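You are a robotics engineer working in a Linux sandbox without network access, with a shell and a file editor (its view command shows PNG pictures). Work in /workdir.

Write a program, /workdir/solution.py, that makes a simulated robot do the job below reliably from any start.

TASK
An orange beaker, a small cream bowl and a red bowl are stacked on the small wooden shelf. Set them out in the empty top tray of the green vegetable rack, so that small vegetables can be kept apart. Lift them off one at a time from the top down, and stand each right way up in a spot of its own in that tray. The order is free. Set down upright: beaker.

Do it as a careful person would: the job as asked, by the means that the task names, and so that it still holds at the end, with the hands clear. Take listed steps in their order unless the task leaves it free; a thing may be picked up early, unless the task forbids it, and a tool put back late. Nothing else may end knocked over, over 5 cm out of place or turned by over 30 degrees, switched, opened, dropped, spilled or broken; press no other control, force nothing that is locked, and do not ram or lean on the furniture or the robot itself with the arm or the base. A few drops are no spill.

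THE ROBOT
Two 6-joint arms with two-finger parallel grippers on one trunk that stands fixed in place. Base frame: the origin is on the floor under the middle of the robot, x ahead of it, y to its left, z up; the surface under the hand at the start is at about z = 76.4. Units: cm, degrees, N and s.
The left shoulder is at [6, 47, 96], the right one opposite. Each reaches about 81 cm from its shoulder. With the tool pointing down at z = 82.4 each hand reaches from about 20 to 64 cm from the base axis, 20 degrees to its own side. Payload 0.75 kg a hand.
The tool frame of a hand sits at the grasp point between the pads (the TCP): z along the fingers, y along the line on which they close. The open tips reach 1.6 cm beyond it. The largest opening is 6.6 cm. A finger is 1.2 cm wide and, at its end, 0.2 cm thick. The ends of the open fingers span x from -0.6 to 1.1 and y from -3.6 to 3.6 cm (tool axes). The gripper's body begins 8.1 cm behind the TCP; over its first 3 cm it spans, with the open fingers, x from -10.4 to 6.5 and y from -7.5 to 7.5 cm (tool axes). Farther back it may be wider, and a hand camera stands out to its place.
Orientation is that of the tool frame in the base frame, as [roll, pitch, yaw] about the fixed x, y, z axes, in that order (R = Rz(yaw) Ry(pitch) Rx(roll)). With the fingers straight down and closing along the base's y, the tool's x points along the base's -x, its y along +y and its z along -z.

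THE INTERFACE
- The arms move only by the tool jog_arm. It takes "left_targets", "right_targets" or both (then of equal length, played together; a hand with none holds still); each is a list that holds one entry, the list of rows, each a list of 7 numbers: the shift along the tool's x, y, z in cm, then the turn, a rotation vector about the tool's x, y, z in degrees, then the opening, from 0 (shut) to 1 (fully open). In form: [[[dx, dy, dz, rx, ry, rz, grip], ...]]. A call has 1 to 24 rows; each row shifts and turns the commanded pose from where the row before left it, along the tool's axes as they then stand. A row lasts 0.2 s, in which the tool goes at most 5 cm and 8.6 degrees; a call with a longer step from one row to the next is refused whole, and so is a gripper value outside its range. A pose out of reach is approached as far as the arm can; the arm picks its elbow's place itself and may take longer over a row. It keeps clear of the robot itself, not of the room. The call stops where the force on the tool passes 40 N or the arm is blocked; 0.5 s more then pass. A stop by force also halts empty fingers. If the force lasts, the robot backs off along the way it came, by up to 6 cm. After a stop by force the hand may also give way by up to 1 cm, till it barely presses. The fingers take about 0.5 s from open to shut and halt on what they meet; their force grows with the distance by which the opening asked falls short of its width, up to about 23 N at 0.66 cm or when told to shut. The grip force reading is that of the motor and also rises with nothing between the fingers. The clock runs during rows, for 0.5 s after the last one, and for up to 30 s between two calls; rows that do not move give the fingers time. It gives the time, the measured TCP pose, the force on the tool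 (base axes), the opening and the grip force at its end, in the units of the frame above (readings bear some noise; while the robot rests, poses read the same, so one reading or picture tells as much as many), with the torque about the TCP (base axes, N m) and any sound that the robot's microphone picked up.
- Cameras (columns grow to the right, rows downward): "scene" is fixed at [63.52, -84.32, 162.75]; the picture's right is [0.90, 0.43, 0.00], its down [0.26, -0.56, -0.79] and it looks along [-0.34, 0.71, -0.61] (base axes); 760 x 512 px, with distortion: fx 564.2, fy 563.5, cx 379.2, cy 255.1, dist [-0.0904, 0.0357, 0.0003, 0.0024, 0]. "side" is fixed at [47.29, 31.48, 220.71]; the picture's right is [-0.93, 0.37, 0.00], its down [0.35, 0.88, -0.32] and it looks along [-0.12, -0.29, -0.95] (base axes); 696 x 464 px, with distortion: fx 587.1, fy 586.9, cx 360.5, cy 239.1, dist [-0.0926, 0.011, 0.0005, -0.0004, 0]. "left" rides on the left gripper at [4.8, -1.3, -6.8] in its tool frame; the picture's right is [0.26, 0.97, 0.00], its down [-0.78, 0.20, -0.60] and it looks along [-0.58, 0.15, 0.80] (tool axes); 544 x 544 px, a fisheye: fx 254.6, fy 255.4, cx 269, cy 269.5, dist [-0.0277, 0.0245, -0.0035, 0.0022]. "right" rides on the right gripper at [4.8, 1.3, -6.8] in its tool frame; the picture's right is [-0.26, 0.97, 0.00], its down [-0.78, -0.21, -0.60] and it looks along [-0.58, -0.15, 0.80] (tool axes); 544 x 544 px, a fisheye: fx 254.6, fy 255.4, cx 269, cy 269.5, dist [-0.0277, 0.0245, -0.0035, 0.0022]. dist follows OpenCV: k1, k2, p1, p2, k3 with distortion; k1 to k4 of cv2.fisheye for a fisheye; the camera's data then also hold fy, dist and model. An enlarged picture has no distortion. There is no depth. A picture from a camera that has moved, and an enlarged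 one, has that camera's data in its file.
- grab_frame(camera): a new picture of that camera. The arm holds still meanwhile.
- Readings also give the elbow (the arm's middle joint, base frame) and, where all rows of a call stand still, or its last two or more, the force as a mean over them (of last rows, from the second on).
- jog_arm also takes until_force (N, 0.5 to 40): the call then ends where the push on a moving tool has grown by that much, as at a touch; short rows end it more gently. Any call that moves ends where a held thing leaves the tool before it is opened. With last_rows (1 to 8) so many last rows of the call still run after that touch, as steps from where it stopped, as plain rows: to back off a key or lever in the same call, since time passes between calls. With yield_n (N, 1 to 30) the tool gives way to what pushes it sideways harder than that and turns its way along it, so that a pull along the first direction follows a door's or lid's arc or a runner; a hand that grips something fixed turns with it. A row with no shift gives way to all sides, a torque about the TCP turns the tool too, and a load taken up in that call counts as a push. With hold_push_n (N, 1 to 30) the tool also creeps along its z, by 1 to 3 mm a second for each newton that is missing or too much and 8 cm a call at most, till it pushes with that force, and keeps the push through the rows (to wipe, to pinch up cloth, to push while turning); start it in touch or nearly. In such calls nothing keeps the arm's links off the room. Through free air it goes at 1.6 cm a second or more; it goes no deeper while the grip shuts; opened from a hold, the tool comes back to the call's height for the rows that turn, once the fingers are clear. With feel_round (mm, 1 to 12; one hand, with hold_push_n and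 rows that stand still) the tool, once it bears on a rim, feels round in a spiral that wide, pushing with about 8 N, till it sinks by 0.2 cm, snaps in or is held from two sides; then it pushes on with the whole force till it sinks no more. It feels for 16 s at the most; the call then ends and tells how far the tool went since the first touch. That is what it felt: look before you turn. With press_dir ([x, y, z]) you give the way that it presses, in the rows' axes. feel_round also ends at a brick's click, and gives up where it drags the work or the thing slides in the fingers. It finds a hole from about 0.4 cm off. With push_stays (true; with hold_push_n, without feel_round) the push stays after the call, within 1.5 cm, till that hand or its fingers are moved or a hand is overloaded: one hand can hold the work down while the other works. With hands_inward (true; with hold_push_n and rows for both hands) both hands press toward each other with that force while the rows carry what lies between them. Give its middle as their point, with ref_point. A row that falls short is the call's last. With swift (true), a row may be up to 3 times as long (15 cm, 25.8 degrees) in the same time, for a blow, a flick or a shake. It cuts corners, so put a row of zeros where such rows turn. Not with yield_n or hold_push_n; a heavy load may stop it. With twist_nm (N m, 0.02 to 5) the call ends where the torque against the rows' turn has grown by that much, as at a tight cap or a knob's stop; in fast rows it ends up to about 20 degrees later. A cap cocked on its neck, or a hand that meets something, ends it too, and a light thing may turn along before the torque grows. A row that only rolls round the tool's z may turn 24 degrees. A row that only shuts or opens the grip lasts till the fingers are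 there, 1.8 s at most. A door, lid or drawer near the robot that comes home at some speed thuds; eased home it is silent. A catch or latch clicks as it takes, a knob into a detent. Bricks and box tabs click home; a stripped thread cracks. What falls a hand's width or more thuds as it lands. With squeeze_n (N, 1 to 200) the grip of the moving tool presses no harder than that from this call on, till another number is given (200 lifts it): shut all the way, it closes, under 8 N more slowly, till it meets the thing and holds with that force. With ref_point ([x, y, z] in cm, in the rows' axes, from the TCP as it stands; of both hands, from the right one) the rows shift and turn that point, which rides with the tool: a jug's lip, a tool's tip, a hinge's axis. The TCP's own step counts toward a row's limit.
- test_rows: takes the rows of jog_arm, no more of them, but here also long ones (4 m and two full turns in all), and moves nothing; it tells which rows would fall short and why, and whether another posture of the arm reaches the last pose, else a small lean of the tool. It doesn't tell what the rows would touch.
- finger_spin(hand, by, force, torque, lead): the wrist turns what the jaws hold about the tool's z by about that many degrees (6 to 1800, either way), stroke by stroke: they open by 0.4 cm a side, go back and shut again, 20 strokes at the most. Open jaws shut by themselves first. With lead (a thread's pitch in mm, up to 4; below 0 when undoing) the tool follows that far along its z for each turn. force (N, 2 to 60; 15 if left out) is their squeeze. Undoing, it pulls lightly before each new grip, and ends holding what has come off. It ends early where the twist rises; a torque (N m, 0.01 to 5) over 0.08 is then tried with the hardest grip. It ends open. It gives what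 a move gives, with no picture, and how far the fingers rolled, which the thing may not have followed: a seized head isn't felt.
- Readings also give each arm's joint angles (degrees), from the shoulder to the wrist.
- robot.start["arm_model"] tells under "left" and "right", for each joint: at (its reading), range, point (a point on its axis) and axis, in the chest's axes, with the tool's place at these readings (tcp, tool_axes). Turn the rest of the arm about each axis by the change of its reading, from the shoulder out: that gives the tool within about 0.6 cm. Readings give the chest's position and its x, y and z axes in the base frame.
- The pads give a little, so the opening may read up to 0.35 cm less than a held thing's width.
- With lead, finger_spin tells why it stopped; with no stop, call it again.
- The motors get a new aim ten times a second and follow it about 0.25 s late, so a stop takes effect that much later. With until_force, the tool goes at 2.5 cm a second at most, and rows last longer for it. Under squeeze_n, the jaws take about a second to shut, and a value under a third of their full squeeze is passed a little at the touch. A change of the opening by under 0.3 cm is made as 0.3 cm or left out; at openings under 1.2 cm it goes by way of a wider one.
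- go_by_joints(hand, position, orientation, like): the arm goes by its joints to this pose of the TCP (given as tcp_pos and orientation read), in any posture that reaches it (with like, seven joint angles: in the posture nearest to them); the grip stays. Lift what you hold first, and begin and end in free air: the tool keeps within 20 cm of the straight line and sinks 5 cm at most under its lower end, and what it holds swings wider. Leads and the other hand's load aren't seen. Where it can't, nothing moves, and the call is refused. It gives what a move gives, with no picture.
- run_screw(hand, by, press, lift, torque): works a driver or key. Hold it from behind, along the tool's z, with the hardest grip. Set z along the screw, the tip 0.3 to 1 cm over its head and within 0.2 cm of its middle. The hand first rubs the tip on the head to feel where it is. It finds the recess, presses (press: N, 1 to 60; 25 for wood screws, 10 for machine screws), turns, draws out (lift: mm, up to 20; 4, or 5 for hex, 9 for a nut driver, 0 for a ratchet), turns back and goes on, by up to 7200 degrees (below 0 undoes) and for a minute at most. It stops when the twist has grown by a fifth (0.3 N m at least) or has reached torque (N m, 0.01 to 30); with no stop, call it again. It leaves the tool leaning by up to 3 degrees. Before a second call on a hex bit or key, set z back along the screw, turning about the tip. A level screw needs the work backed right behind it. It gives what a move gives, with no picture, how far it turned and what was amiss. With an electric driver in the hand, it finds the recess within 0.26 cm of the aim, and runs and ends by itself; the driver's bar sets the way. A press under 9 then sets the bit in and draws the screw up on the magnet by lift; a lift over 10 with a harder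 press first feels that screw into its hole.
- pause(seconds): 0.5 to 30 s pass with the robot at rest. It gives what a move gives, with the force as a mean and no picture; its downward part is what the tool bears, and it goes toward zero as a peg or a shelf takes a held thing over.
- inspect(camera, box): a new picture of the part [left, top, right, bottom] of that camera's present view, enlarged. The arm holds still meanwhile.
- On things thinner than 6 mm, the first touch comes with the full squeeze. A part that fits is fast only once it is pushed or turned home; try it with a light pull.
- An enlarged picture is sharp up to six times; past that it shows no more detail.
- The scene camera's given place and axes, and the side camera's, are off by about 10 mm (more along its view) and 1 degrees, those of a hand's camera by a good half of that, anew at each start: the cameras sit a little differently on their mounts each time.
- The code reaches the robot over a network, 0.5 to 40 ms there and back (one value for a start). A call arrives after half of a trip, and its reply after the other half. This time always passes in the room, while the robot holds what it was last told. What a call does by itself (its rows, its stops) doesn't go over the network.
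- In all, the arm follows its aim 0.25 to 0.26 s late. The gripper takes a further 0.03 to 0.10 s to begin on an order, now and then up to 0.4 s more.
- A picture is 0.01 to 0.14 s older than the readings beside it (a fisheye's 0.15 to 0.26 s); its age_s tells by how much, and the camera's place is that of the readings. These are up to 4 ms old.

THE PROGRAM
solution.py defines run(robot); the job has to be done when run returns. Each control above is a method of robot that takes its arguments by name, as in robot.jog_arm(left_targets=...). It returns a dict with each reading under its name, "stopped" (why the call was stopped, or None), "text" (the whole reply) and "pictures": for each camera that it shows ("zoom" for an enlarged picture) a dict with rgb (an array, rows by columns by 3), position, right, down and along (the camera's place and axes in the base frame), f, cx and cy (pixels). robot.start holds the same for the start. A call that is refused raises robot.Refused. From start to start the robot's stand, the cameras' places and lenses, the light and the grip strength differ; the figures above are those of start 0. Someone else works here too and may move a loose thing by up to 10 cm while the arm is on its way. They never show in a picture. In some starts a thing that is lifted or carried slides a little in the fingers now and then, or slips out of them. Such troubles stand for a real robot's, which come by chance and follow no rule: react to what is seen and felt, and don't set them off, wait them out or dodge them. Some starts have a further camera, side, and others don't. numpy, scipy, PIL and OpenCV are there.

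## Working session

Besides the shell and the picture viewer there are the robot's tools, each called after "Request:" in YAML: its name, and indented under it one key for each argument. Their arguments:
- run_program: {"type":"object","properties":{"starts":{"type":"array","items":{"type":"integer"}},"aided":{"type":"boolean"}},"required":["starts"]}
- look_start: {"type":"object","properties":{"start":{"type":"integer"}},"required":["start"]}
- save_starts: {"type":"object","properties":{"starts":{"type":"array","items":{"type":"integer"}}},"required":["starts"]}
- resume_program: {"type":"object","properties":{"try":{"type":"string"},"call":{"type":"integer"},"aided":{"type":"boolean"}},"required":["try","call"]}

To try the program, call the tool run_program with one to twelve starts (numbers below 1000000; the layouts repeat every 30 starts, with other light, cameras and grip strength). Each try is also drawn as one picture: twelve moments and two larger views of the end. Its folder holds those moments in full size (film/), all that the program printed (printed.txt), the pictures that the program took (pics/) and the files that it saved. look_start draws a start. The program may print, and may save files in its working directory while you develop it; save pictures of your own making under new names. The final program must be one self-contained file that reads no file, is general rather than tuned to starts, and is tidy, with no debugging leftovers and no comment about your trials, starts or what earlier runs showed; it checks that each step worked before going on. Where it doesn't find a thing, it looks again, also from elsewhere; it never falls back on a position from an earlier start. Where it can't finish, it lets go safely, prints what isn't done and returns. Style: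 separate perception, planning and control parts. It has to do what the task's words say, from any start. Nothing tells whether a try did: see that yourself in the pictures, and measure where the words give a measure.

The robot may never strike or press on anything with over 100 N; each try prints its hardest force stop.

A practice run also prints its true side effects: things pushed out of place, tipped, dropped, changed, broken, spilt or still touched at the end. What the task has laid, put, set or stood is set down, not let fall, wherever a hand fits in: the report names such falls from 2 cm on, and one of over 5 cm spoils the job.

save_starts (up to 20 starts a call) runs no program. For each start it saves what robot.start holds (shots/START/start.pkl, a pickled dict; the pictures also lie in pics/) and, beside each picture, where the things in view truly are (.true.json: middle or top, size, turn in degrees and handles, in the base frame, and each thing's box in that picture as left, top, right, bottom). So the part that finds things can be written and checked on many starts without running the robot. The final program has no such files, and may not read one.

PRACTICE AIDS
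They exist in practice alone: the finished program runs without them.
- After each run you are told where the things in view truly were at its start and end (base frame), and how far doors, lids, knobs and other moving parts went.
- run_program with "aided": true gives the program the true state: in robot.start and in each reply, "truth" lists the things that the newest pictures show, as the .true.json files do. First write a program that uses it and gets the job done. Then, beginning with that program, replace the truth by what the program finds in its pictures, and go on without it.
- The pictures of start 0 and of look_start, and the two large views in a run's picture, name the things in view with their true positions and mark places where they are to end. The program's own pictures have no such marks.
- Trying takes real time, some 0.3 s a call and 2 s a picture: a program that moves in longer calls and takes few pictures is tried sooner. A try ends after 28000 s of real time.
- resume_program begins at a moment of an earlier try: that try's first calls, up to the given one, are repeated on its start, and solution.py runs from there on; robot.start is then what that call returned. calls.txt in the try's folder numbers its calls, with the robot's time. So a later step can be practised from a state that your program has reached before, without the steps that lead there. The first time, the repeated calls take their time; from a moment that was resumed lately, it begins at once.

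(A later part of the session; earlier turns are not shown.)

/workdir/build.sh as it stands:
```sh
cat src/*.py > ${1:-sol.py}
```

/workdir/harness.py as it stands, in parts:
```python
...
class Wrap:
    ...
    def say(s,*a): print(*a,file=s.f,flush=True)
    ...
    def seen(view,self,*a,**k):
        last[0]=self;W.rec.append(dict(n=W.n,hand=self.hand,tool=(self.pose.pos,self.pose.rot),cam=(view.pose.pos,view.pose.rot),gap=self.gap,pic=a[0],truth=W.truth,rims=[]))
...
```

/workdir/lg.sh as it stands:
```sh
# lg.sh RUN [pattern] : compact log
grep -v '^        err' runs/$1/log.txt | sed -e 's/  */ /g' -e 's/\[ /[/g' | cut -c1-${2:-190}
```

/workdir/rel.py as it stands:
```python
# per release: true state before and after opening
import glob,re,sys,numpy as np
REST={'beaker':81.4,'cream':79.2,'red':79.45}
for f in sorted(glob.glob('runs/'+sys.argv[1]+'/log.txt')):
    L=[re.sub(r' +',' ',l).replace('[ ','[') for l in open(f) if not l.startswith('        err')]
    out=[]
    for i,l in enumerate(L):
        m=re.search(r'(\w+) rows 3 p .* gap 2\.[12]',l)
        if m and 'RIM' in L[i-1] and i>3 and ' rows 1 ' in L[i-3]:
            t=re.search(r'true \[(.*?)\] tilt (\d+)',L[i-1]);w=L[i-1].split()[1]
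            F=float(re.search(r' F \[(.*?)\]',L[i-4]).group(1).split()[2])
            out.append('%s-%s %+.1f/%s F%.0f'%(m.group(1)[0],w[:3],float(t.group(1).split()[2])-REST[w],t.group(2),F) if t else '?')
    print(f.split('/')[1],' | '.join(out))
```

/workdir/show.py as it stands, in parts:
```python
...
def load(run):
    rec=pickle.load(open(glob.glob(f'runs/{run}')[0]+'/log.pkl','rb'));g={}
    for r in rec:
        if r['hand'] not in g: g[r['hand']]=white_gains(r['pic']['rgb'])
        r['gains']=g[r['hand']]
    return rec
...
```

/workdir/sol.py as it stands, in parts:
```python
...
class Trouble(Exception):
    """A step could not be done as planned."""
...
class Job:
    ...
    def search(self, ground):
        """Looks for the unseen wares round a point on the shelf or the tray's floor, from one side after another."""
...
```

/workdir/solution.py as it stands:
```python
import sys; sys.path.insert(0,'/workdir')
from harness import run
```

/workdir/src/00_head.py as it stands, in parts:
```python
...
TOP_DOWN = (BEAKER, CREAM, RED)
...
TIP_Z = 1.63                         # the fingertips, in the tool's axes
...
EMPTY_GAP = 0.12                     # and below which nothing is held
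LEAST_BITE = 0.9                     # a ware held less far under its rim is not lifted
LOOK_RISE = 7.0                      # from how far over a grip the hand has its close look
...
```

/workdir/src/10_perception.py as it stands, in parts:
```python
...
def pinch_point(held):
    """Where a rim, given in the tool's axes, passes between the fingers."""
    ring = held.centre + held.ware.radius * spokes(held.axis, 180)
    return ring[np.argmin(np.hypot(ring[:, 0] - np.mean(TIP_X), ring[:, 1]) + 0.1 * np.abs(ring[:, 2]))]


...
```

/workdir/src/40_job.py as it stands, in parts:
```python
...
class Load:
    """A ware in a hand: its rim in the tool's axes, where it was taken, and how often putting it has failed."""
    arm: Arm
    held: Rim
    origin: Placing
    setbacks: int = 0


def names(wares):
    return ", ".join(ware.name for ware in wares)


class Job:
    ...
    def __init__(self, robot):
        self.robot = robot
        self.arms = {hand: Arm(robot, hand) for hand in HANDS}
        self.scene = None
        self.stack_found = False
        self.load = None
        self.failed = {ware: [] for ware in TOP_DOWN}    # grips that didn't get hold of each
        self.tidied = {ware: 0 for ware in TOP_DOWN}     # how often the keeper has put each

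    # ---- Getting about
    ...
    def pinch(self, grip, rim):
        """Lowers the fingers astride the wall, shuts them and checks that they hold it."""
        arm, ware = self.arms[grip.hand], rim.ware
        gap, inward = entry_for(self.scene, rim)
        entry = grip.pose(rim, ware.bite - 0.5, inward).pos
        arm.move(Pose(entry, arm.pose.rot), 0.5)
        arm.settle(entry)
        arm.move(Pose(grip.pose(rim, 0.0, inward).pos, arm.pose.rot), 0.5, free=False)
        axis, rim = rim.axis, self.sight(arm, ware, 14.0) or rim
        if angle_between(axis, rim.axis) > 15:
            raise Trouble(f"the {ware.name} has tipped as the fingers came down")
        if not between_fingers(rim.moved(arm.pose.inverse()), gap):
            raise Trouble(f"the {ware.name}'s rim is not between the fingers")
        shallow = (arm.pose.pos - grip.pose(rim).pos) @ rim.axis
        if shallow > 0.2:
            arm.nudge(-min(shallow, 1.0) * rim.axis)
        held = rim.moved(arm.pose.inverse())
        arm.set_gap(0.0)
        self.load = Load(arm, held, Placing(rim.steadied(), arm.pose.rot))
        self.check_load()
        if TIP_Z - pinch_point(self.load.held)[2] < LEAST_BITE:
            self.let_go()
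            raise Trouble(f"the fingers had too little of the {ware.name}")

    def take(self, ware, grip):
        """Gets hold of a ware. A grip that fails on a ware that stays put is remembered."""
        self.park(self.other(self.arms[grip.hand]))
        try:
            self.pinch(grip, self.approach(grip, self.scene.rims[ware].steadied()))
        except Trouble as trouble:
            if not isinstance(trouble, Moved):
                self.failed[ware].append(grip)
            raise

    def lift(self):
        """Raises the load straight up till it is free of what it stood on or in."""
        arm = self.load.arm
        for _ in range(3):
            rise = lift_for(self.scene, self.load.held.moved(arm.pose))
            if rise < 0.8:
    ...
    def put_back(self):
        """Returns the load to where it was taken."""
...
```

```bash
cd /workdir && python3 rel.py '030_*'; grep -B12 -A14 "PRINT Trouble: stopped" runs/030_start69/log.txt | sed -e 's/  */ /g' | cut -c1-210; grep -c DESYNC runs/030*/log.txt; grep -h "out of reach" runs/030*/log.txt | cut -c1-260; tail -qn1 runs/030*/log.txt | sed 's/.*real/real/'
```

```text
030_start64 l-bea +0.2/5 F13 | r-bea +0.1/4 F14 | l-cre +0.1/3 F8 | r-cre +0.0/0 F12 | l-red +0.1/3 F8
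030_start65 l-bea +0.1/3 F13 | r-bea +0.1/3 F12 | l-cre +0.2/4 F8 | r-cre +0.2/4 F12 | l-red +0.2/4 F6
030_start66 l-bea +0.7/6 F-0 | r-bea +0.0/1 F15 | r-cre +0.0/0 F10 | r-red +0.0/1 F11
030_start67 l-bea +0.4/11 F14 | r-bea +0.1/2 F17 | l-cre +0.3/6 F7 | r-cre +0.1/2 F10 | l-red +0.3/5 F7
030_start68 l-bea +0.1/3 F12 | r-bea +0.1/2 F18 | l-cre +0.2/4 F5 | r-cre +0.1/2 F11 | l-red +0.1/3 F5
030_start69 l-bea +0.2/5 F14 | r-bea +0.2/4 F13 | r-cre +0.0/1 F13 | r-red +0.0/2 F11
030_start70 l-bea +0.4/2 F3 | r-bea +0.3/6 F11 | l-cre +0.1/2 F10 | r-cre +0.3/6 F12 | l-red +0.0/1 F7
030_start71 l-bea +0.2/4 F10 | r-bea +0.1/1 F16 | l-cre +0.2/4 F7 | r-cre +0.1/3 F14 | l-red +0.2/5 F9
 #36 t40 left rows 1 p [37.7 -9.17 85.77] gap 0.35 gf 32.8 F [-4.3 8.1 3.3] 
 #37 grab_frame left pic 13
 RIM beaker [ 36.48 -12.29 86.83] tilt 1.1 sup 1.00 ext 0.43 pinch [ 0.48 -0.14 -0.94] [ 0.28 0.11 -0.95] true [ 36.4 -12.2 81.6] tilt 5
 #38 t41 left rows 3 p [37.6 -8.97 85.34] gap 2.14 gf 0.1 F [ 5.7 -9.8 4.6] 
 #39 grab_frame left pic 14
 RIM beaker [ 36.2 -12.57 86.76] tilt 3.3 sup 0.95 ext 0.52 pinch [ 0.49 0.45 -1.48] [ 0.27 0.17 -0.95] true [ 36.3 -12.4 81.5] tilt 1
 #40 t44 left rows 9 p [37.45 -9.3 90.31] gap 2.14 gf 0.1 F [-16.2 31.4 -5.1] 
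 err [ 0.04 0.15 -0.13] 0.2 lead [-1.06 0.89 -1.17 -1.17] elbow 29
 #41 grab_frame left pic 15
 RIM beaker [ 36.43 -12.52 86.72] tilt 3.5 sup 1.00 ext 0.78 pinch [ 0.61 -0.52 3.7 ] [ 0.27 0.18 -0.95] true [ 36.3 -12.3 81.4] tilt 0
PLAN beaker Grip(hand='right', azimuth=165, lean=0)
 #42 t46 left rows 24 p [36.68 -8.35 90.91] gap 6.56 gf 0.0 F [-16.3 30.7 -5.6] stopped in row 3 (left hand): the force on the tool passed its limit at 40 N (the readings are from after the stop); the commanded
PRINT Trouble: stopped in row 3 (left hand): the force on the tool passed its limit at 40 N (the readings are from after the stop); the commanded pose is now the measured one
 #43 t52 left rows 24 p [ 19.64 22.23 112.53] gap 6.56 gf 0.1 F [ 4.9 -13.2 7.1] 
 #44 t53 left rows 4 p [ 17.44 26.1 115.24] gap 6.56 gf 0.0 F [ 5.6 -11.3 8.5] 
 err [ 0.24 0.17 -0.28] 0.6 lead [-0.55 1.25 -1.19 -0.49] elbow 93
 #45 grab_frame right pic 16
 TRAY [ 41.5 -31.93 76.44] 88.4 [-1.57 -0.69 0. ] 112.8
 RIM beaker [ 36.5 -12.83 86.15] tilt 0.9 sup 1.00 ext 1.00 pinch [ 4.44 14.9 23.06] [-0.13 0.02 -0.99] true [ 36.3 -12.3 81.4] tilt 0
 RIM cream bowl NONE [39.0, 13.0, 90.0]
 RIM red bowl NONE [39.0, 13.0, 89.5]
 #46 t57 left rows 17 p [ 36.98 15.69 111.18] gap 6.56 gf 0.0 F [-0.4 0.6 4.3] 
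 err [-0.07 -0.49 -0.46] 0.7 lead [-1.31 0.49 -1.02 -0.32] elbow 73
 #47 grab_frame left pic 17
 RIM cream bowl [39.81 13.88 92.78] tilt 2.5 sup 1.00 ext 1.00 pinch [-3.82 -1.01 20.11] [-0.27 0.02 -0.96] true [39. 13. 90.] tilt 0
 RIM red bowl [39.78 13.93 92.71] tilt 1.9 sup 0.99 ext 0.99 pinch [-5.09 -1.36 20.46] [-0.26 0.03 -0.96] true [39. 13. 89.5] tilt 0
PLAN beaker Grip(hand='right', azimuth=165, lean=0)
runs/030_start64/log.txt:0
runs/030_start65/log.txt:0
runs/030_start66/log.txt:0
runs/030_start67/log.txt:0
runs/030_start68/log.txt:0
runs/030_start69/log.txt:0
runs/030_start70/log.txt:0
runs/030_start71/log.txt:0
real s 264 worst lag [2.88 2.45]
real s 255 worst lag [2.75 2.78]
real s 201 worst lag [3.32 3.38]
real s 259 worst lag [2.79 2.73]
real s 253 worst lag [2.87 2.88]
real s 206 worst lag [3.36 3.54]
real s 247 worst lag [2.43 2.44]
real s 260 worst lag [2.54 2.38]
```

```bash
cd /workdir && sh lg.sh 030_start67 170 | awk '/^PUT/{c++} c==1' | head -34;  sh lg.sh 030_start66 170 | awk '/^PUT/{c++} c==1' | head -24
```

```text
PUT (array([37.24, -2.4 , 86.53]), 0.63)
 #22 t27 left rows 22 p [33.65 -1.58 94.38] gap 0.33 gf 26.4 F [-13.9 26.7 -4.9] 
 #23 grab_frame left pic 11
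 RIM beaker [36.82 -1.68 95.65] tilt 3.7 sup 0.87 ext 0.34 pinch [0.38 -0.22 -1.36] [0.13 0.1 -0.99] true [37.6 -2.4 90.5] tilt 8
 TRAY [40.51 -21.03 76.28] 86.8 [-2.43 -4.51 0. ] 35.2
 #24 t33 left rows 10 p [33.93 -1.14 87.94] gap 0.33 gf 26.5 F [3.2 -6.5 5.9] 
 #25 grab_frame left pic 12
 RIM beaker [37.18 -1.44 89.01] tilt 3.2 sup 0.90 ext 0.36 pinch [0.44 -0.14 -1.03] [0.07 0.1 -0.99] true [38. -2. 84.2] tilt 10
 #26 t34 left rows 1 p [33.96 -1.13 87.65] gap 0.33 gf 27.5 F [4. -6.6 5.7] 
 #27 t34 left rows 1 p [33.92 -1.13 87.22] gap 0.33 gf 27.0 F [3.5 -7.1 5.7] 
 #28 t35 left rows 1 p [33.94 -1.13 87.05] gap 0.33 gf 27.1 F [3.3 -6.4 5.3] 
 #29 t36 left rows 1 p [33.91 -1.15 86.77] gap 0.33 gf 27.2 F [2.6 -3.7 5.3] 
 #30 t36 left rows 1 p [33.96 -1.22 86.52] gap 0.33 gf 27.0 F [3.2 -6.7 4.6] 
 #31 t37 left rows 1 p [33.9 -1.16 86.05] gap 0.33 gf 26.8 F [0.4 -0.6 5. ] 
 #32 t38 left rows 1 p [33.94 -1.21 85.92] gap 0.33 gf 27.4 F [2.4 -6.1 5.9] 
 #33 t39 left rows 1 p [33.92 -1.17 85.63] gap 0.33 gf 27.3 F [2.9 -6.4 5.8] 
 #34 t39 left rows 1 p [33.93 -1.2 85.46] gap 0.33 gf 26.5 F [7.6 -15.8 10.6] 
 #35 t40 left rows 1 p [33.99 -1.24 85.41] gap 0.33 gf 26.6 F [7.2 -15.7 14.5] 
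 #36 t41 left rows 1 p [33.94 -1.27 85.4 ] gap 0.33 gf 27.1 F [0. -1.8 6.8] 
 #37 grab_frame left pic 13
 RIM beaker [37.14 -1.57 86.47] tilt 4.4 sup 0.85 ext 0.34 pinch [0.43 -0.13 -0.93] [0.06 0.08 -0.99] true [38. -2.2 81.8] tilt 11
 #38 t42 left rows 3 p [33.84 -1.09 85.06] gap 2.22 gf 0.0 F [-8.9 18. 1. ] 
 #39 grab_frame left pic 14
 RIM beaker [37.76 -1.34 86.4 ] tilt 3.9 sup 0.89 ext 0.47 pinch [0.5 0.56 -1.35] [0.08 0.14 -0.99] true [38.4 -2. 81.7] tilt 7
 #40 t45 left rows 9 p [34.11 -1.04 89.35] gap 2.22 gf 0.0 F [-2.2 4.6 -8.2] 
 #41 grab_frame left pic 15
 RIM beaker [37.29 -1.2 86.22] tilt 7.1 sup 0.97 ext 0.75 pinch [0.41 -0.53 2.78] [0.17 0.21 -0.96] true [37.8 -2. 81.4] tilt 0
PLAN beaker Grip(hand='right', azimuth=195, lean=0)
 #42 t49 left rows 15 p [16.96 26.67 116.17] gap 6.6 gf 0.0 F [0.1 -1. -9.2] 
 #43 t54 right rows 20 p [33.79 -1.64 92.15] gap 2.2 gf 0.1 F [-10.1 -16.8 -1.4] 
 #44 grab_frame right pic 16
 RIM beaker [42. -8.18 86.54] tilt 2.5 sup 1.00 ext 0.74 pinch [5.55 -3.69 5.86] [0.03 -0.12 -0.99] true [44. -9.2 81.4] tilt 0
PRINT Moved: the beaker is no longer where its grip was planned
 #45 t59 right rows 20 p [39.51 -21.07 109.3 ] gap 6.58 gf 0.1 F [0.4 1.1 -8.6] 
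PUT (array([35.43, -10.87, 86.56]), 0.06)
 #23 t34 left rows 24 p [36.09 -6.3 95.81] gap 0.26 gf 32.9 F [-9.9 16.5 -1.7] 
 #24 t34 left rows 2 p [36.19 -7.22 94.17] gap 0.26 gf 33.2 F [-16.8 27.9 -6.4] 
 #25 grab_frame left pic 11
 RIM beaker [34.83 -10.14 95.26] tilt 6.0 sup 0.88 ext 0.42 pinch [0.46 -0.14 -1. ] [0.13 0.13 -0.98] true [35. -10. 90.] tilt 6
 TRAY [41.97 -31.66 76.37] 89.2 [-0.19 2.11 0. ] 41.6
 #26 t37 left rows 9 p [37.54 -7.55 88.28] gap 0.26 gf 33.2 F [-7.3 10.3 0.6] 
 #27 grab_frame left pic 12
 RIM beaker [36.27 -10.54 89.26] tilt 0.3 sup 0.88 ext 0.42 pinch [0.45 -0.14 -0.97] [0.13 0.13 -0.98] true [35.9 -9.9 84.1] tilt 6
 #28 t38 left rows 1 p [37.56 -7.55 88.2 ] gap 0.26 gf 33.5 F [-2.3 5.2 3. ] 
 #29 t38 left rows 1 p [37.42 -7.34 86.03] gap 0.26 gf 33.2 F [10.7 -17.9 -0.7] 
 #30 t39 left rows 1 p [37.45 -7.37 85.85] gap 0.26 gf 33.5 F [12.9 -24.3 1.9] 
 #31 t40 left rows 1 p [37.44 -7.34 85.89] gap 0.26 gf 33.1 F [-6.7 11. -5.4] 
 #32 t41 left rows 1 p [37.47 -7.4 85.82] gap 0.26 gf 33.1 F [3.3 -5. -0.2] 
 #33 t42 left rows 1 p [37.45 -7.36 86.22] gap 0.26 gf 33.3 F [-12.1 19.9 -4.2] 
 #34 grab_frame left pic 13
 RIM beaker [36.2 -10.38 87.19] tilt 1.1 sup 0.93 ext 0.43 pinch [0.46 -0.14 -1.02] [0.14 0.13 -0.98] true [35.8 -9.8 82.1] tilt 6
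 #35 t43 left rows 3 p [37.48 -7.37 85.87] gap 2.18 gf 0.3 F [13.1 -21.2 0.1] 
 #36 grab_frame left pic 14
 RIM beaker [35.25 -10.57 86.36] tilt 6.4 sup 0.97 ext 0.52 pinch [0.33 0.5 -0.65] [0.02 0.17 -0.99] true [35.3 -9.9 81.4] tilt 0
 #37 t45 left rows 9 p [36.85 -7.03 90.18] gap 2.18 gf 0.0 F [5. -7.9 -5.6] 
 #38 grab_frame left pic 15
 RIM beaker [35.54 -10.69 86.48] tilt 5.6 sup 1.00 ext 0.76 pinch [0.4 -0.08 3.55] [0.04 0.17 -0.98] true [35.4 -9.9 81.4] tilt 0
PLAN beaker Grip(hand='right', azimuth=225, lean=0)
```

```bash
cd /workdir && grep -h "^PRINT" runs/01[5-9]*/log.txt runs/02[0-68]*/log.txt runs/030*/log.txt | cut -c1-90 | sort | uniq -c | sort -rn; for f in runs/01[7-9]*/log.txt runs/02[0-68]*/log.txt runs/030*/log.txt; do s=$(echo $f | sed 's/.*start\([0-9]*\).*/\1/'); if [ $((s%3)) = 0 ]; then echo $f $(grep -m1 "^PLAN" $f | sed 's/PLAN beaker Grip//') $(grep "^PUT" $f | sed 's/.*), //;s/)//' | tr '\n' ' '); fi; done; cat t16.py
```

```text
     57 PRINT Done.
     33 PRINT Trouble: the beaker does not come to stand at the height of its spot
      9 PRINT Trouble: the beaker has been moved
      8 PRINT Trouble: the beaker is not in the hand
      7 PRINT Trouble: no hand can bring the red bowl to a free spot
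      6 PRINT Trouble: the cream bowl is not in the hand
      5 PRINT Trouble: stopped in row 3 (right hand): the force on the tool passed its limit at 40
      4 PRINT Trouble: the cream bowl has been moved
      4 PRINT Moved: the beaker is no longer where its grip was planned
      3 PRINT Trouble: the red bowl has been moved
      3 PRINT Trouble: the beaker is not where it was
      2 PRINT Not done: cream bowl, red bowl not standing in the tray.
      2 PRINT Moved: the cream bowl is no longer where its grip was planned
      1 PRINT Trouble: the red bowl's rim is not between the fingers
      1 PRINT Trouble: the red bowl is not in the hand
      1 PRINT Trouble: the red bowl does not come to stand at the height of its spot
      1 PRINT Trouble: the left hand fell short of its aim
      1 PRINT Trouble: the fingers don't come over the red bowl's rim
      1 PRINT Trouble: the cream bowl is not where it was
      1 PRINT Trouble: stopped in row 3 (left hand): the force on the tool passed its limit at 40 
      1 PRINT Trouble: stopped in row 2 (right hand): the force on the tool passed its limit at 40
      1 PRINT Not done: red bowl not standing in the tray.
runs/018_start36/log.txt (hand='left', azimuth=150, lean=20) 0.29 0.98 0.98 0.98 0.98 0.98 0.98 0.98 0.98 0.93
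runs/019_start36/log.txt (hand='left', azimuth=150, lean=20) 0.07 0.98 0.94 0.99
runs/019_start39/log.txt (hand='left', azimuth=150, lean=20) 0.28 0.97 0.87 0.99
runs/020_start42/log.txt (hand='left', azimuth=150, lean=20) 0.44 0.98 0.87 0.99
runs/021_start45/log.txt (hand='left', azimuth=150, lean=20) 0.28 0.98 0.88 0.99
runs/021_start48/log.txt (hand='left', azimuth=180, lean=20) 0.19 0.98 0.88 0.49
runs/022_start51/log.txt (hand='left', azimuth=225, lean=0) 0.65 0.98 0.69 1.0 0.85
runs/023_start54/log.txt (hand='left', azimuth=165, lean=10) 0.56 0.98 -0.26 0.95 0.48
runs/024_start57/log.txt (hand='left', azimuth=255, lean=-20) 0.64 0.98 0.26 1.0 0.62
runs/026_start60/log.txt (hand='left', azimuth=150, lean=20) 0.27 0.97 0.93 0.6
runs/026_start63/log.txt (hand='left', azimuth=150, lean=20) 0.28 0.98 0.94 0.99
runs/030_start66/log.txt (hand='left', azimuth=150, lean=20) 0.06 0.98 0.94 0.99
runs/030_start69/log.txt (hand='left', azimuth=150, lean=20) 0.41 0.98 0.87 0.97
import time,sys
from sol import *
from multiprocessing import Pool
np.set_printoptions(precision=1,suppress=True,linewidth=160)
def play(y0,rng=None,verbose=False):
    S=Scene(Tray(Pose(np.array([42,y0-44,76.4]),turn(np.pi/2*UP))));S.stack_foot=np.array([39,y0,86.5])
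    if rng: S.stack_foot=S.stack_foot+rng.normal(0,1,3)*[1,1,.4]
    S.rims={w:Rim(w,S.stack_foot+w.stack_height*UP,UP) for w in TOP_DOWN}
    tid={w:0 for w in TOP_DOWN};log=[];k=0;moved=0
    while not all(well_placed(S,w) for w in TOP_DOWN):
        k+=1
        if k>12: return 'LOOP',log
        t=time.time()
        try: w,g=plan_move(S,tid,{w:[] for w in TOP_DOWN})
        except Trouble as e: return str(e),log
        r=S.rims[w];h=g.hand
        if rng and moved<2 and len(S.nested(r))==1 and rng.random()<0.4:
            for _ in range(50):
                c=r.centre+rng.uniform(5,10)*heading(rng.uniform(0,360));d=c-[39,y0,0]
                ok=room_at(S,w,c)>-1.7 if S.in_tray(r) else (d[0]>-6 and d[1]>-7 and d[1]<6.5 and np.hypot(d[0]-15.5,d[1]-7.5)>12)
                if ok: S.rims[w]=replace(r,centre=c);moved+=1;log.append(f'{w.name[:3]} moved to {c-[42,y0-44,0]}');break
            continue
        P=g.pose(r);held=r.moved(P.inverse());L=P.shifted(lift_for(S,r)*UP)
        if plan_route(S,h,rest_pose(h) if h=='left' else survey_pose(S.tray),g.lookout(r),6.6,3.0) is None: return 'no way to lookout',log
        for T in plan_put(S,h,L,held):
            Q=T.pose(held);path=plan_route(S,h,L,Q.shifted(3*UP if S.in_tray(r) else way_in(h,T.spot)),0.2,2.0,held)
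            if path: break
        else: return 'no route',log+[str(g)]
        log.append(f'{w.name[:3]} {h[0]} az{g.azimuth} l{g.lean} -> {(T.spot.centre-S.tray.pose.pos)[:2]} s{T.score:.2f} t{time.time()-t:.1f}')
        S.rims[w]=T.spot;tid[w]+=h=='right'
        if plan_route(S,h,Q.shifted(4.8*UP),rest_pose(h) if h=='left' else survey_pose(S.tray),6.6,3.0) is None: return 'no way back',log
    return 'ok',log
def one(seed): y0=(13,18,23)[seed%3];return (seed,y0)+play(y0,np.random.default_rng(seed))
if __name__=='__main__':
    for y0 in (13,18,23): print(y0,play(y0))
    R=Pool(4).map(one,range(int(sys.argv[1])))
    for r in R:
        if r[2]!='ok': print(r)
    print(sum(r[2]=='ok' for r in R),'of',len(R))
```

```bash
cd /workdir && grep -l "not in the hand\|slipped\|left the" runs/00*/log.txt runs/01*/log.txt runs/02[01]*/log.txt runs/00*/printed.txt runs/01*/printed.txt 2>/dev/null; grep -h "stopped in\|left the" runs/*/log.txt | sed 's/.*\] *//' | cut -c1-110 | sort | uniq -c | sort -rn | head; ls runs | sed 's/.*start//' | sort -n | uniq | tr '\n' ' '
```

```text
runs/009_start4/log.txt
runs/011_start0/log.txt
runs/013_start11/log.txt
runs/014_start14/log.txt
runs/014_start22/log.txt
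runs/009_start4/printed.txt
runs/011_start0/printed.txt
runs/013_start11/printed.txt
runs/014_start14/printed.txt
runs/014_start22/printed.txt
      5 stopped in row 3 (right hand): the force on the tool passed its limit at 40 N (the readings are from after the
      5 PRINT Trouble: stopped in row 3 (right hand): the force on the tool passed its limit at 40 N (the readings are
      2 stopped in row 11 (left hand): the held thing left the tool; the commanded pose is now the measured one
      2 PRINT Trouble: stopped in row 11 (left hand): the held thing left the tool; the commanded pose is now the meas
      1 stopped in row 8 (left hand): the held thing left the tool; the commanded pose is now the measured one
      1 stopped in row 3 (left hand): the force on the tool passed its limit at 40 N (the readings are from after the 
      1 stopped in row 2 (right hand): the force on the tool passed its limit at 40 N (the readings are from after the
      1 stopped in row 1 (left hand): the force on the tool passed its limit at 40 N (the readings are from after the 
      1 PRINT Trouble: stopped in row 8 (left hand): the held thing left the tool; the commanded pose is now the measu
      1 PRINT Trouble: stopped in row 3 (left hand): the force on the tool passed its limit at 40 N (the readings are 
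0 1 2 3 4 5 6 7 8 9 10 11 12 13 14 15 16 17 18 19 20 21 22 23 24 25 26 27 28 29 30 31 32 33 34 35 36 37 38 39 40 41 42 43 44 45 46 47 48 49 50 51 52 53 54 55 56 57 58 59 60 61 62 63 64 65 66 67 68 69 70 71 
```

```bash
cd /workdir && for r in 013_start11 014_start14 014_start22; do echo == $r; grep -B7 -A4 "held thing left the tool; the commanded pose is now the measured one *$" runs/$r/log.txt | grep -v '^        err' | head -12 | sed -e 's/  */ /g' | cut -c1-175; done; for r in 020_start11 020_start14 020_start22 021_start11; do echo == $r; sh lg.sh $r 150 | awk '/gf [23][0-9]\./{c++} c>=1' | head -8; done
```

```text
== 013_start11
 #80 t92 left rows 4 p [34.74 16.6 92.64] gap 1.29 gf 0.1 F [ 1.9 -3.1 5.2] 
 #81 grab_frame left pic 28
 RIM cream bowl [39.43 19.43 92.74] tilt 3.9 sup 0.97 ext 0.62 pinch [ 0.38 -0.42 0.02] [ 0. 0.18 -0.98] true [38.9 18. 90. ] tilt 1
 #82 t93 left rows 3 p [34.78 16.61 92.59] gap 0.23 gf 33.0 F [-0.8 -2.9 6.6] 
 #83 grab_frame left pic 29
 RIM cream bowl [38.86 18.94 94.05] tilt 3.3 sup 0.76 ext 0.34 pinch [ 0.47 -0.79 -1.88] [ 0.1 0.25 -0.96] true [39. 18.1 90. ] tilt 1
 #84 t97 left rows 11 p [35.04 16.52 98.79] gap 0.0 gf 25.3 F [ 2.9 -3.5 2.1] stopped in row 11 (left hand): the held thing left the tool; the commanded pose is now the measur
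PRINT Trouble: stopped in row 11 (left hand): the held thing left the tool; the commanded pose is now the measured one
 #85 grab_frame left pic 30
 RIM cream bowl [36.74 17.13 99.31] tilt 21.1 sup 0.69 ext 0.28 pinch [ 0.91 -3.04 -3.21] [ 0.1 0.55 -0.83] true [38.8 17.9 90. ] tilt 0
PRINT Trouble: the cream bowl is not in the hand
 #86 t100 left rows 10 p [ 17.17 26.27 115.64] gap 6.57 gf 0.1 F [ 1.7 -3.2 -4.9] 
== 014_start14
 #14 t17 left rows 4 p [35.89 18.06 98.27] gap 2.23 gf 0.1 F [ 1.7 -3.4 7.3] 
 #15 grab_frame left pic 7
 RIM beaker [39.35 18.53 98.36] tilt 3.8 sup 0.70 ext 0.46 pinch [ 0.4 -0.16 -0.03] [ 0.16 0.08 -0.98] true [39. 18. 92.9] tilt 0
 #16 t19 left rows 3 p [35.91 18.1 98.24] gap 0.29 gf 32.3 F [ 1.6 -3.2 8.9] 
 #17 grab_frame left pic 8
 RIM beaker [39.32 18.63 98.61] tilt 2.8 sup 0.85 ext 0.38 pinch [ 0.45 -0.17 -0.45] [ 0.25 0.12 -0.96] true [39. 18.1 92.9] tilt 0
 #18 t22 left rows 11 p [ 36. 18.17 102.53] gap 0.0 gf 24.1 F [0.5 1. 0.7] stopped in row 8 (left hand): the held thing left the tool; the commanded pose is now the measured o
PRINT Trouble: stopped in row 8 (left hand): the held thing left the tool; the commanded pose is now the measured one
 #19 grab_frame left pic 9
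 RIM beaker NONE [38.8, 18.1, 92.9]
PRINT Trouble: the beaker is not in the hand
 #20 t25 left rows 10 p [ 17.17 25.9 115.44] gap 6.59 gf 0.0 F [ 6.2 -10.3 7. ] 
== 014_start22
 #84 t96 left rows 4 p [34.5 14.92 93. ] gap 1.4 gf 0.1 F [ 1.7 -2.8 9. ] 
 #85 grab_frame left pic 29
 RIM cream bowl [39.01 17.91 92.99] tilt 2.3 sup 0.98 ext 0.68 pinch [ 0.43 -0.53 0.07] [-0.17 0.2 -0.97] true [39. 18. 90.] tilt 0
 #86 t97 left rows 3 p [34.54 14.95 92.91] gap 0.24 gf 27.4 F [ 0. -1.5 7.6] 
 #87 grab_frame left pic 30
 RIM cream bowl [39.17 18.28 93.04] tilt 1.8 sup 0.90 ext 0.47 pinch [ 0.45 -0.23 -0.07] [-0.16 0.21 -0.96] true [39.1 18.4 90. ] tilt 1
 #88 t100 left rows 12 p [ 34.61 14.96 100.33] gap 0.0 gf 21.6 F [-1.5 2.9 -2.9] stopped in row 11 (left hand): the held thing left the tool; the commanded pose is now the mea
PRINT Trouble: stopped in row 11 (left hand): the held thing left the tool; the commanded pose is now the measured one
 #89 grab_frame left pic 31
 RIM cream bowl NONE [38.5, 17.8, 90.0]
PRINT Trouble: the cream bowl is not in the hand
 #90 t103 left rows 10 p [ 17.16 26.18 115.44] gap 6.61 gf 0.1 F [ 1. -0.9 -9.4] 
== 020_start11
 #18 t20 left rows 3 p [36.76 16.72 96.75] gap 0.34 gf 32.6 F [3.3 -5. 8.4] 
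 #19 grab_frame left pic 8
 RIM beaker [38.93 19.28 97.64] tilt 6.6 sup 1.00 ext 0.35 pinch [0.47 -0.16 -0.94] [-0.22 0.05 -0.97] true [38.7 18.1 92.9] tilt 0
 #20 t22 left rows 11 p [36.92 16.91 103.32] gap 0.34 gf 32.9 F [-0.6 -1.6 -7.9] 
 #21 grab_frame left pic 9
 RIM beaker [39.1 19.5 104.3] tilt 3.3 sup 0.98 ext 0.34 pinch [0.46 -0.13 -1.16] [-0.15 0.09 -0.98] true [38.8 18.3 99.4] tilt 2
 #22 grab_frame right pic 10
 TRAY [41.48 -26.52 76.58] 91.1 [-0.83 -0.87 0. ] 108.8
== 020_start14
 #20 t23 left rows 3 p [36.06 18.25 97.26] gap 0.32 gf 33.6 F [5.9 -7.9 12.7] 
 #21 grab_frame left pic 8
 RIM beaker [39.44 18.71 98.43] tilt 1.1 sup 0.83 ext 0.37 pinch [0.39 -0.15 -1.16] [0.24 0.08 -0.97] true [39. 18.2 92.9] tilt 0
 #22 t26 left rows 11 p [36.17 18.26 103.53] gap 0.32 gf 32.7 F [-0.5 1.8 -9.8] 
 #23 grab_frame left pic 9
 RIM beaker [39.55 18.74 104.53] tilt 4.8 sup 0.86 ext 0.37 pinch [0.46 -0.16 -1.18] [0.18 0.14 -0.97] true [39.1 18.3 99.1] tilt 2
 #24 grab_frame right pic 10
 TRAY [41.41 -26.5 76.51] 88.0 [-2.92 1.3 0. ] 107.2
== 020_start22
 #17 t18 left rows 3 p [36.84 15.29 97.2 ] gap 0.28 gf 27.7 F [2.5 -4.3 9.1] 
 #18 grab_frame left pic 8
 RIM beaker [39.06 17.82 98.14] tilt 1.7 sup 0.92 ext 0.38 pinch [0.5 -0.15 -0.94] [-0.17 0.06 -0.98] true [39.2 17.8 92.9] tilt 1
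 #19 t21 left rows 11 p [36.83 15.47 103.57] gap 0.28 gf 27.1 F [-1.5 -0.5 -10.2] 
 #20 grab_frame left pic 9
 RIM beaker [39.05 17.95 104.55] tilt 2.2 sup 0.90 ext 0.37 pinch [0.5 -0.16 -0.93] [-0.16 0.06 -0.98] true [39.1 18. 99.3] tilt 1
 #21 grab_frame right pic 10
 TRAY [41.94 -25.9 76.78] 89.4 [-0.12 3.1 0. ] 94.4
== 021_start11
 #18 t19 left rows 3 p [36.94 16.67 96.8 ] gap 0.34 gf 32.6 F [-1.5 1.2 5.5] 
 #19 grab_frame left pic 8
 RIM beaker [39.16 19.18 97.76] tilt 4.3 sup 0.98 ext 0.34 pinch [0.43 -0.13 -0.98] [-0.16 0.07 -0.98] true [38.9 18. 92.9] tilt 0
 #20 t22 left rows 11 p [37.07 16.65 103.45] gap 0.3 gf 32.8 F [0.1 -1.4 -7.7] 
 #21 grab_frame left pic 9
 RIM beaker [39.26 19.2 104.43] tilt 2.8 sup 0.86 ext 0.31 pinch [0.48 -0.13 -1.04] [-0.13 0.09 -0.99] true [39.1 18. 99.5] tilt 1
 #22 grab_frame right pic 10
 TRAY [41.55 -26.63 76.61] 91.1 [-0.98 -0.98 0. ] 109.6
```

```bash
cd /workdir && cat > t35.py <<'E'
import glob,re,numpy as np
out=[]
for f in sorted(glob.glob('runs/02[0168]*/log.txt')+glob.glob('runs/03*/log.txt')):
    held=False;seq=[]
    for l in open(f):
        m=re.search(r' gap ([\d.]+) gf ([\d.]+)',l)
        if m and ('left rows' in l or 'right rows' in l):
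            h=float(m.group(2))>10
            if held and not h and seq: out.append((f.split('/')[1],seq));seq=[]
            held=h
        m=re.search(r'RIM (\w+).* pinch \[([^\]]+)\]',l)
        if m and held:
            p=[float(x) for x in m.group(2).split()]
            if abs(p[1])<0.9 and -3<p[2]<1.7: seq.append((m.group(1),p[2]))
for run,seq in out:
    z=[1.63-s[1] for s in seq]
    if max(z)-z[-1]>0.55 or min(z)<1.3: print(run,seq[0][0],np.round(z,1))
print(len(out))
E
python3 t35.py
```

```text
020_start11 cream [2.5 2.  2.  2.  2.  1.5]
020_start22 red [2.1 2.6 1.6 1.6 1.6]
020_start41 cream [2.4 1.6 1.6 1.  0.9 0.9]
020_start41 red [2.1 2.6 1.8 1.7 1.7]
021_start11 cream [2.5 2.4 2.4 2.  1.9 1.9]
021_start11 red [1.9 2.3 2.3 2.4 1.7 1.6]
021_start46 cream [1.8 0.3 0.3 0.2]
026_start60 cream [2.3 2.7 2.3 2.3 2. ]
026_start62 cream [2.2 2.2 2.2 1.2 1.2 1.2]
026_start62 red [2.1 2.5 2.4 2.4 1.4 1.3]
026_start63 cream [1.7 2.3 1.7 1.6 1.6]
028_start62 cream [2.2 2.4 2.  1.6 1.5]
028_start62 cream [2.1 2.3 2.3 1.8 1.8 1.6]
028_start62 red [2.  2.4 2.  2.  1.9 1.8]
030_start68 red [1.8 2.  2.  1.3 1.3 1.3]
030_start70 cream [2.  2.2 1.5 1.6 1.5]
030_start71 red [1.9 2.3 1.4 1.4 1.3]
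121
```

```bash
cd /workdir && sh lg.sh 021_start46 175 | awk '/^PLAN cream/{c++} c==1' | sed -n 8,48p; echo; sh lg.sh 020_start41 175 | awk '/^PLAN cream/{c++} c==1' | sed -n 10,34p
```

```text
 RIM cream bowl [39.39 23.72 93.01] tilt 2.6 sup 0.93 ext 0.67 pinch [0.43 -0.59 2.98] [0.01 0.21 -0.98] true [39. 23. 90.] tilt 0
 #89 t100 left rows 2 p [34.07 20.13 95.53] gap 1.4 gf 0.0 F [1.2 -2.7 5.5] 
 #90 t101 left rows 5 p [34.52 20.33 94.01] gap 1.4 gf 0.1 F [-0.4 -1.1 6.7] 
 #91 t103 left rows 5 p [34.9 20.62 92.36] gap 1.37 gf 0.1 F [1. -2.1 7.7] 
 #92 grab_frame left pic 28
 RIM cream bowl [39.13 23.52 93.03] tilt 3.6 sup 0.99 ext 0.67 pinch [0.41 -0.64 -0.5 ] [0.01 0.18 -0.98] true [38.9 23. 90.1] tilt 1
 #93 t104 left rows 3 p [34.94 20.65 92.31] gap 0.25 gf 33.0 F [-3.2 2.9 5.1] 
 #94 grab_frame left pic 29
 RIM cream bowl [39.61 23.9 92.78] tilt 3.3 sup 1.00 ext 0.52 pinch [0.51 -0.14 -0.22] [-0. 0.18 -0.98] true [39.2 23.2 90. ] tilt 0
 #95 t108 left rows 13 p [35.12 20.62 100.23] gap 0.28 gf 32.8 F [1.5 -0.2 -9.2] 
 #96 grab_frame left pic 30
 RIM cream bowl NONE [39.5, 23.2, 96.2]
 #97 grab_frame right pic 31
 TRAY [42.21 -21.39 76.52] 89.3 [1.51 0.67 0. ] 103.2
 RIM beaker [45.63 -39.6 86.35] tilt 1.8 sup 1.00 ext 1.00 pinch [-0.13 -15.31 23.49] [-0.12 0.02 -0.99] true [45.7 -39.3 81.4] tilt 0
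PUT (array([42.42, -4.89, 82.12]), 0.69)
 #98 t114 left rows 23 p [35.28 -1.72 90.54] gap 0.22 gf 33.5 F [-4.9 11.1 0.3] 
 #99 grab_frame left pic 32
 RIM cream bowl [41.16 -2.63 88.37] tilt 8.2 sup 0.96 ext 0.54 pinch [0.39 -0.12 1.3 ] [0.01 0.32 -0.95] true [40. -3.4 85.7] tilt 9
 TRAY [43.7 -20.18 76.4 ] 93.0 [-1.74 1.12 0. ] 45.6
 RIM beaker NONE [45.7, -39.3, 81.4]
 #100 t116 left rows 7 p [36.66 -2.44 85.96] gap 0.22 gf 33.6 F [2.5 -4.3 3.8] 
 #101 grab_frame left pic 33
 RIM cream bowl [42.74 -3.5 84.62] tilt 0.4 sup 0.99 ext 0.56 pinch [0.38 -0.12 1.32] [0.01 0.32 -0.95] true [42.1 -4.1 81.9] tilt 2
 #102 t117 left rows 1 p [36.64 -2.46 85.8 ] gap 0.22 gf 32.7 F [2.2 -2.4 4.5] 
 #103 t118 left rows 1 p [36.66 -2.48 85.55] gap 0.22 gf 32.7 F [2.1 -1.9 4.4] 
 #104 t118 left rows 1 p [36.71 -2.52 85.3 ] gap 0.22 gf 32.9 F [2. -2.1 4.1] 
 #105 t119 left rows 1 p [36.69 -2.57 84.93] gap 0.22 gf 33.1 F [1.4 -2.5 5.1] 
 #106 t120 left rows 1 p [36.69 -2.56 84.69] gap 0.22 gf 33.3 F [2.1 -2.9 3.7] 
 #107 t121 left rows 1 p [36.68 -2.57 84.35] gap 0.22 gf 33.5 F [1.8 -1.1 4.9] 
 #108 t121 left rows 1 p [36.67 -2.52 84.09] gap 0.22 gf 32.9 F [0. -0.3 4.4] 
 #109 t122 left rows 1 p [36.68 -2.54 83.77] gap 0.22 gf 33.8 F [2.2 -3.1 5.7] 
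 #110 t123 left rows 1 p [36.68 -2.56 83.46] gap 0.22 gf 33.5 F [0.8 -1.8 5. ] 
 #111 t124 left rows 1 p [36.72 -2.59 83.27] gap 0.22 gf 33.0 F [0.3 0. 5.2] 
 #112 t124 left rows 1 p [36.71 -2.65 83.1 ] gap 0.2 gf 32.7 F [-0.6 0.7 5.6] 
 #113 t125 left rows 1 p [36.72 -2.7 83.03] gap 0.2 gf 33.0 F [1.6 -3.4 7.4] 
 #114 t126 left rows 1 p [36.7 -2.77 82.87] gap 0.2 gf 33.3 F [-3. 5.3 8.4] 
 #115 t127 left rows 1 p [36.7 -2.77 82.85] gap 0.2 gf 33.3 F [-2.3 4.5 6.5] 
 #116 grab_frame left pic 34
 RIM cream bowl [42.79 -3.83 82.08] tilt 5.8 sup 0.98 ext 0.54 pinch [0.38 -0.13 1.38] [-0. 0.23 -0.97] true [42.4 -4.5 79.4] tilt 4
 #117 t128 left rows 3 p [36.58 -2.55 82.44] gap 2.21 gf 0.1 F [-7.5 16.5 1. ] 

 #95 t103 left rows 2 p [34.17 16. 95.43] gap 1.3 gf 0.1 F [9.9 -13.6 -1. ] 
 #96 t105 left rows 5 p [34.58 16.07 93.76] gap 1.3 gf 0.0 F [0.7 -2.4 5.8] 
 #97 t106 left rows 5 p [34.82 16.43 92.3 ] gap 1.28 gf 0.1 F [0.4 -1.9 6.4] 
 #98 grab_frame left pic 28
 RIM cream bowl [39.23 19.25 92.96] tilt 4.7 sup 0.96 ext 0.62 pinch [0.54 -0.55 -0.37] [0.01 0.16 -0.99] true [38.8 17.9 90.1] tilt 2
 #99 t107 left rows 1 p [34.82 16.52 92.03] gap 1.28 gf 0.1 F [1.8 -2.1 5.4] 
 #100 t108 left rows 3 p [34.86 16.55 91.98] gap 0.25 gf 25.9 F [-2.8 3.1 5. ] 
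 #101 grab_frame left pic 29
 RIM cream bowl [39.53 19.52 93.05] tilt 3.0 sup 0.72 ext 0.34 pinch [0.46 -0.15 -0.77] [0.07 0.17 -0.98] true [38.9 18.1 90. ] tilt 0
 #102 t112 left rows 13 p [34.9 16.58 99.75] gap 0.21 gf 26.2 F [0.6 -2.1 -9.2] 
 #103 grab_frame left pic 30
 RIM cream bowl [39.65 19.8 99.49] tilt 4.5 sup 1.00 ext 0.48 pinch [0.44 -0.13 -0.02] [0. 0.27 -0.96] true [39. 18.4 96.7] tilt 4
 #104 t113 left rows 3 p [34.96 16.49 101. ] gap 0.21 gf 26.2 F [1.7 -1.9 -8.2] 
 #105 grab_frame left pic 31
 RIM cream bowl [39.71 19.69 100.75] tilt 4.4 sup 1.00 ext 0.48 pinch [0.45 -0.13 0. ] [0. 0.27 -0.96] true [39.1 18.3 98. ] tilt 4
 #106 grab_frame right pic 32
 TRAY [41.64 -26.25 76.48] 91.1 [-0.76 -1.21 0. ] 98.4
 RIM beaker [43.75 -46.03 86.28] tilt 1.0 sup 1.00 ext 1.00 pinch [0.4 -15.31 23.88] [-0.14 -0. -0.99] true [43.7 -45.8 81.4] tilt 0
PUT (array([38.39, -12.8 , 82.08]), 0.61)
 #107 t119 left rows 24 p [34.04 -1.69 94.26] gap 0.21 gf 26.0 F [-10.1 15.6 -2.1] 
 #108 t121 left rows 5 p [35.15 -5.11 90.49] gap 0.21 gf 26.2 F [-9.4 15.1 -1.4] 
 #109 grab_frame left pic 33
 RIM cream bowl [37.08 -10.78 89.83] tilt 0.7 sup 0.88 ext 0.44 pinch [0.47 -0.13 0.63] [0.02 0.27 -0.96] true [36.4 -12. 88.3] tilt 4
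 TRAY [42.5 -25.68 76.11] 92.9 [-5.14 -0.3 0. ] 28.0
 RIM beaker NONE [43.7, -45.8, 81.4]
```

```bash
cd /workdir && cat > t36.py <<'E'
import glob,re,numpy as np,collections
ev=[];tot=collections.Counter();starts=collections.defaultdict(list)
for f in sorted(glob.glob('runs/01[5-9]*/log.txt')+glob.glob('runs/02[0-68]*/log.txt')+glob.glob('runs/03*/log.txt')):
    held=False;prev=None;phase='lift';t=0;t0=0;run=f.split('/')[1]
    for l in open(f):
        m=re.search(r't(\d+) \w+ rows .* gap ([\d.]+) gf ([\d.]+)',l)
        if m:
            t=int(m.group(1));h=float(m.group(3))>10
            if not h: prev=None;phase='lift'
            held=h
        if l.startswith('PUT') and held: phase='carry'
        m=re.search(r'RIM (\w+).* sup ([\d.]+).* pinch \[([^\]]+)\]',l)
        if m and held:
            p=[float(x) for x in m.group(3).split()]
            if abs(p[1])<0.4 and -3<p[2]<1.7 and float(m.group(2))>0.8:
                b=1.63-p[2]
                if prev is not None:
                    tot[phase,m.group(1)]+=1
                    if prev-b>0.3: ev.append((phase,m.group(1),round(prev-b,1),round(b,1),run));starts[run].append(round(prev-b,1))
                if phase=='carry': phase='down'
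                prev=b
for k in sorted(tot): print(k,tot[k],[(e[2],e[3]) for e in ev if e[:2]==k])
print(dict(starts))
E
python3 t36.py
```

```text
('carry', 'beaker') 138 [(0.4, 2.4), (1.0, 1.6), (0.5, 1.5), (0.4, 2.6), (0.4, 2.2), (0.4, 2.3), (0.4, 2.0), (0.5, 2.0), (0.4, 2.1)]
('carry', 'cream') 101 [(0.4, 1.8), (0.3, 2.8), (0.9, 1.5), (0.3, 2.0), (0.4, 2.0), (0.4, 1.8), (0.6, 1.0), (0.5, 2.0), (1.5, 0.3), (0.3, 2.6), (0.4, 1.4), (0.4, 1.6), (0.4, 2.3), (1.0, 1.2), (0.6, 1.7), (0.3, 2.0), (0.5, 1.8), (0.3, 1.7), (0.7, 1.5), (0.5, 2.0)]
('carry', 'red') 58 [(0.5, 1.9), (0.8, 2.0), (0.5, 2.1), (0.9, 1.6), (0.8, 1.8), (1.1, 1.6), (0.6, 1.9), (0.7, 1.3), (0.3, 1.9), (0.9, 1.4)]
('down', 'beaker') 311 [(0.6, 1.9), (0.3, 2.0), (0.5, 1.7), (1.2, 1.3), (0.4, 2.2), (0.3, 2.7)]
('down', 'cream') 200 [(0.6, 2.3), (0.5, 1.7), (0.6, 1.8), (0.3, 1.8), (0.6, 1.8), (0.3, 2.1), (0.5, 1.5), (0.3, 2.0), (0.4, 1.6)]
('down', 'red') 117 [(0.3, 2.0), (0.7, 1.3), (0.7, 1.7), (0.3, 1.9), (0.4, 2.1), (0.4, 1.8), (1.0, 1.4), (0.3, 2.5)]
('lift', 'beaker') 121 [(0.4, 2.0), (0.5, 2.1)]
('lift', 'cream') 123 [(0.5, 1.8), (1.1, 0.7), (0.5, 1.8)]
('lift', 'red') 91 [(0.4, 2.0)]
{'015_start26': [0.4, 0.6], '015_start29': [1.0, 0.4, 0.5], '015_start30': [0.3, 0.3, 0.6, 0.3], '015_start31': [0.4, 0.5, 0.9], '015_start33': [0.3, 0.8, 0.7], '015_start36': [0.4], '018_start26': [0.4], '019_start26': [0.5, 0.5], '019_start31': [1.2, 0.6, 0.5], '019_start32': [0.3], '019_start36': [0.4], '019_start38': [0.4, 0.6], '019_start39': [0.3], '019_start40': [0.4], '020_start11': [0.5], '020_start22': [0.3, 0.9], '020_start41': [0.6, 0.8], '021_start11': [0.5, 0.7], '021_start45': [0.3], '021_start46': [1.5], '021_start48': [0.4, 0.3], '022_start49': [0.5, 0.5, 0.4, 0.4], '022_start50': [1.1], '022_start51': [0.4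], '023_start53': [0.5, 1.1], '023_start54': [0.4], '023_start56': [0.6], '026_start60': [0.4, 0.4], '026_start62': [1.0, 1.0], '026_start63': [0.6], '028_start62': [0.3, 0.4, 0.5, 0.4], '030_start66': [0.5, 0.3], '030_start67': [0.3], '030_start68': [0.7], '030_start69': [0.3], '030_start70': [0.7, 0.3], '030_start71': [0.4, 0.5, 0.9]}
```

```bash
cd /workdir && python3 - <<'E'
def sub(f,a,b):
    s=open(f).read();assert s.count(a)==1,(f,a,s.count(a));open(f,'w').write(s.replace(a,b))
J='src/40_job.py'
sub(J,'''    origin: Placing
    setbacks: int = 0
''','''    origin: Placing
    setbacks: int = 0

    @property
    def bite(self):
        """How far the fingertips reach down its wall."""
        return TIP_Z - pinch_point(self.held)[2]
''')
sub(J,'''        if TIP_Z - pinch_point(self.load.held)[2] < LEAST_BITE:
''','''        if self.load.bite < LEAST_BITE:
''')
sub(J,'''        """Gets hold of a ware. A grip that fails on a ware that stays put is remembered."""
''','''        """Gets hold of a ware and lifts it. A grip that fails on a ware that stays put is remembered."""
''')
sub(J,'''                self.failed[ware].append(grip)
            raise
''','''                self.failed[ware].append(grip)
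            raise
        self.lift()
        if self.load.bite < LEAST_BITE and self.returned[ware] < 2:
            self.returned[ware] += 1
            self.put_back()
            raise Trouble(f"the {ware.name} slid too far in the fingers to be carried, and was put back")
''')
sub(J,'''        self.tidied = {ware: 0 for ware in TOP_DOWN}     # how often the keeper has put each
''','''        self.returned = {ware: 0 for ware in TOP_DOWN}   # how often each was put back for a better hold
        self.tidied = {ware: 0 for ware in TOP_DOWN}     # how often the keeper has put each
''')
sub('src/00_head.py','''LEAST_BITE = 0.9                     # a ware held less far under its rim is not lifted''','''LEAST_BITE = 1.2                     # a ware held less far under its rim is taken anew''')
E
sh build.sh
cat > dev_back.py <<'E'
"""practice only: pretends a slide after the first lift of each take, to exercise put_back"""
import sys; sys.path.insert(0,'/workdir')
import harness,sol
def run(robot):
    def main(W):
        real=sol.Load.bite.fget;seen={}
        def bite(load):
            name=load.held.ware.name;caller=sys._getframe(1).f_code.co_name
            if caller=='take' and name not in seen:
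                seen[name]=1;W.say('FAKE SLIDE',name);return 0.0
            return real(load)
        sol.Load.bite=property(bite)
        sol.run(W)
    harness.run(robot,main)
E
cp dev_back.py solution.py
```

```text
(no output)
```

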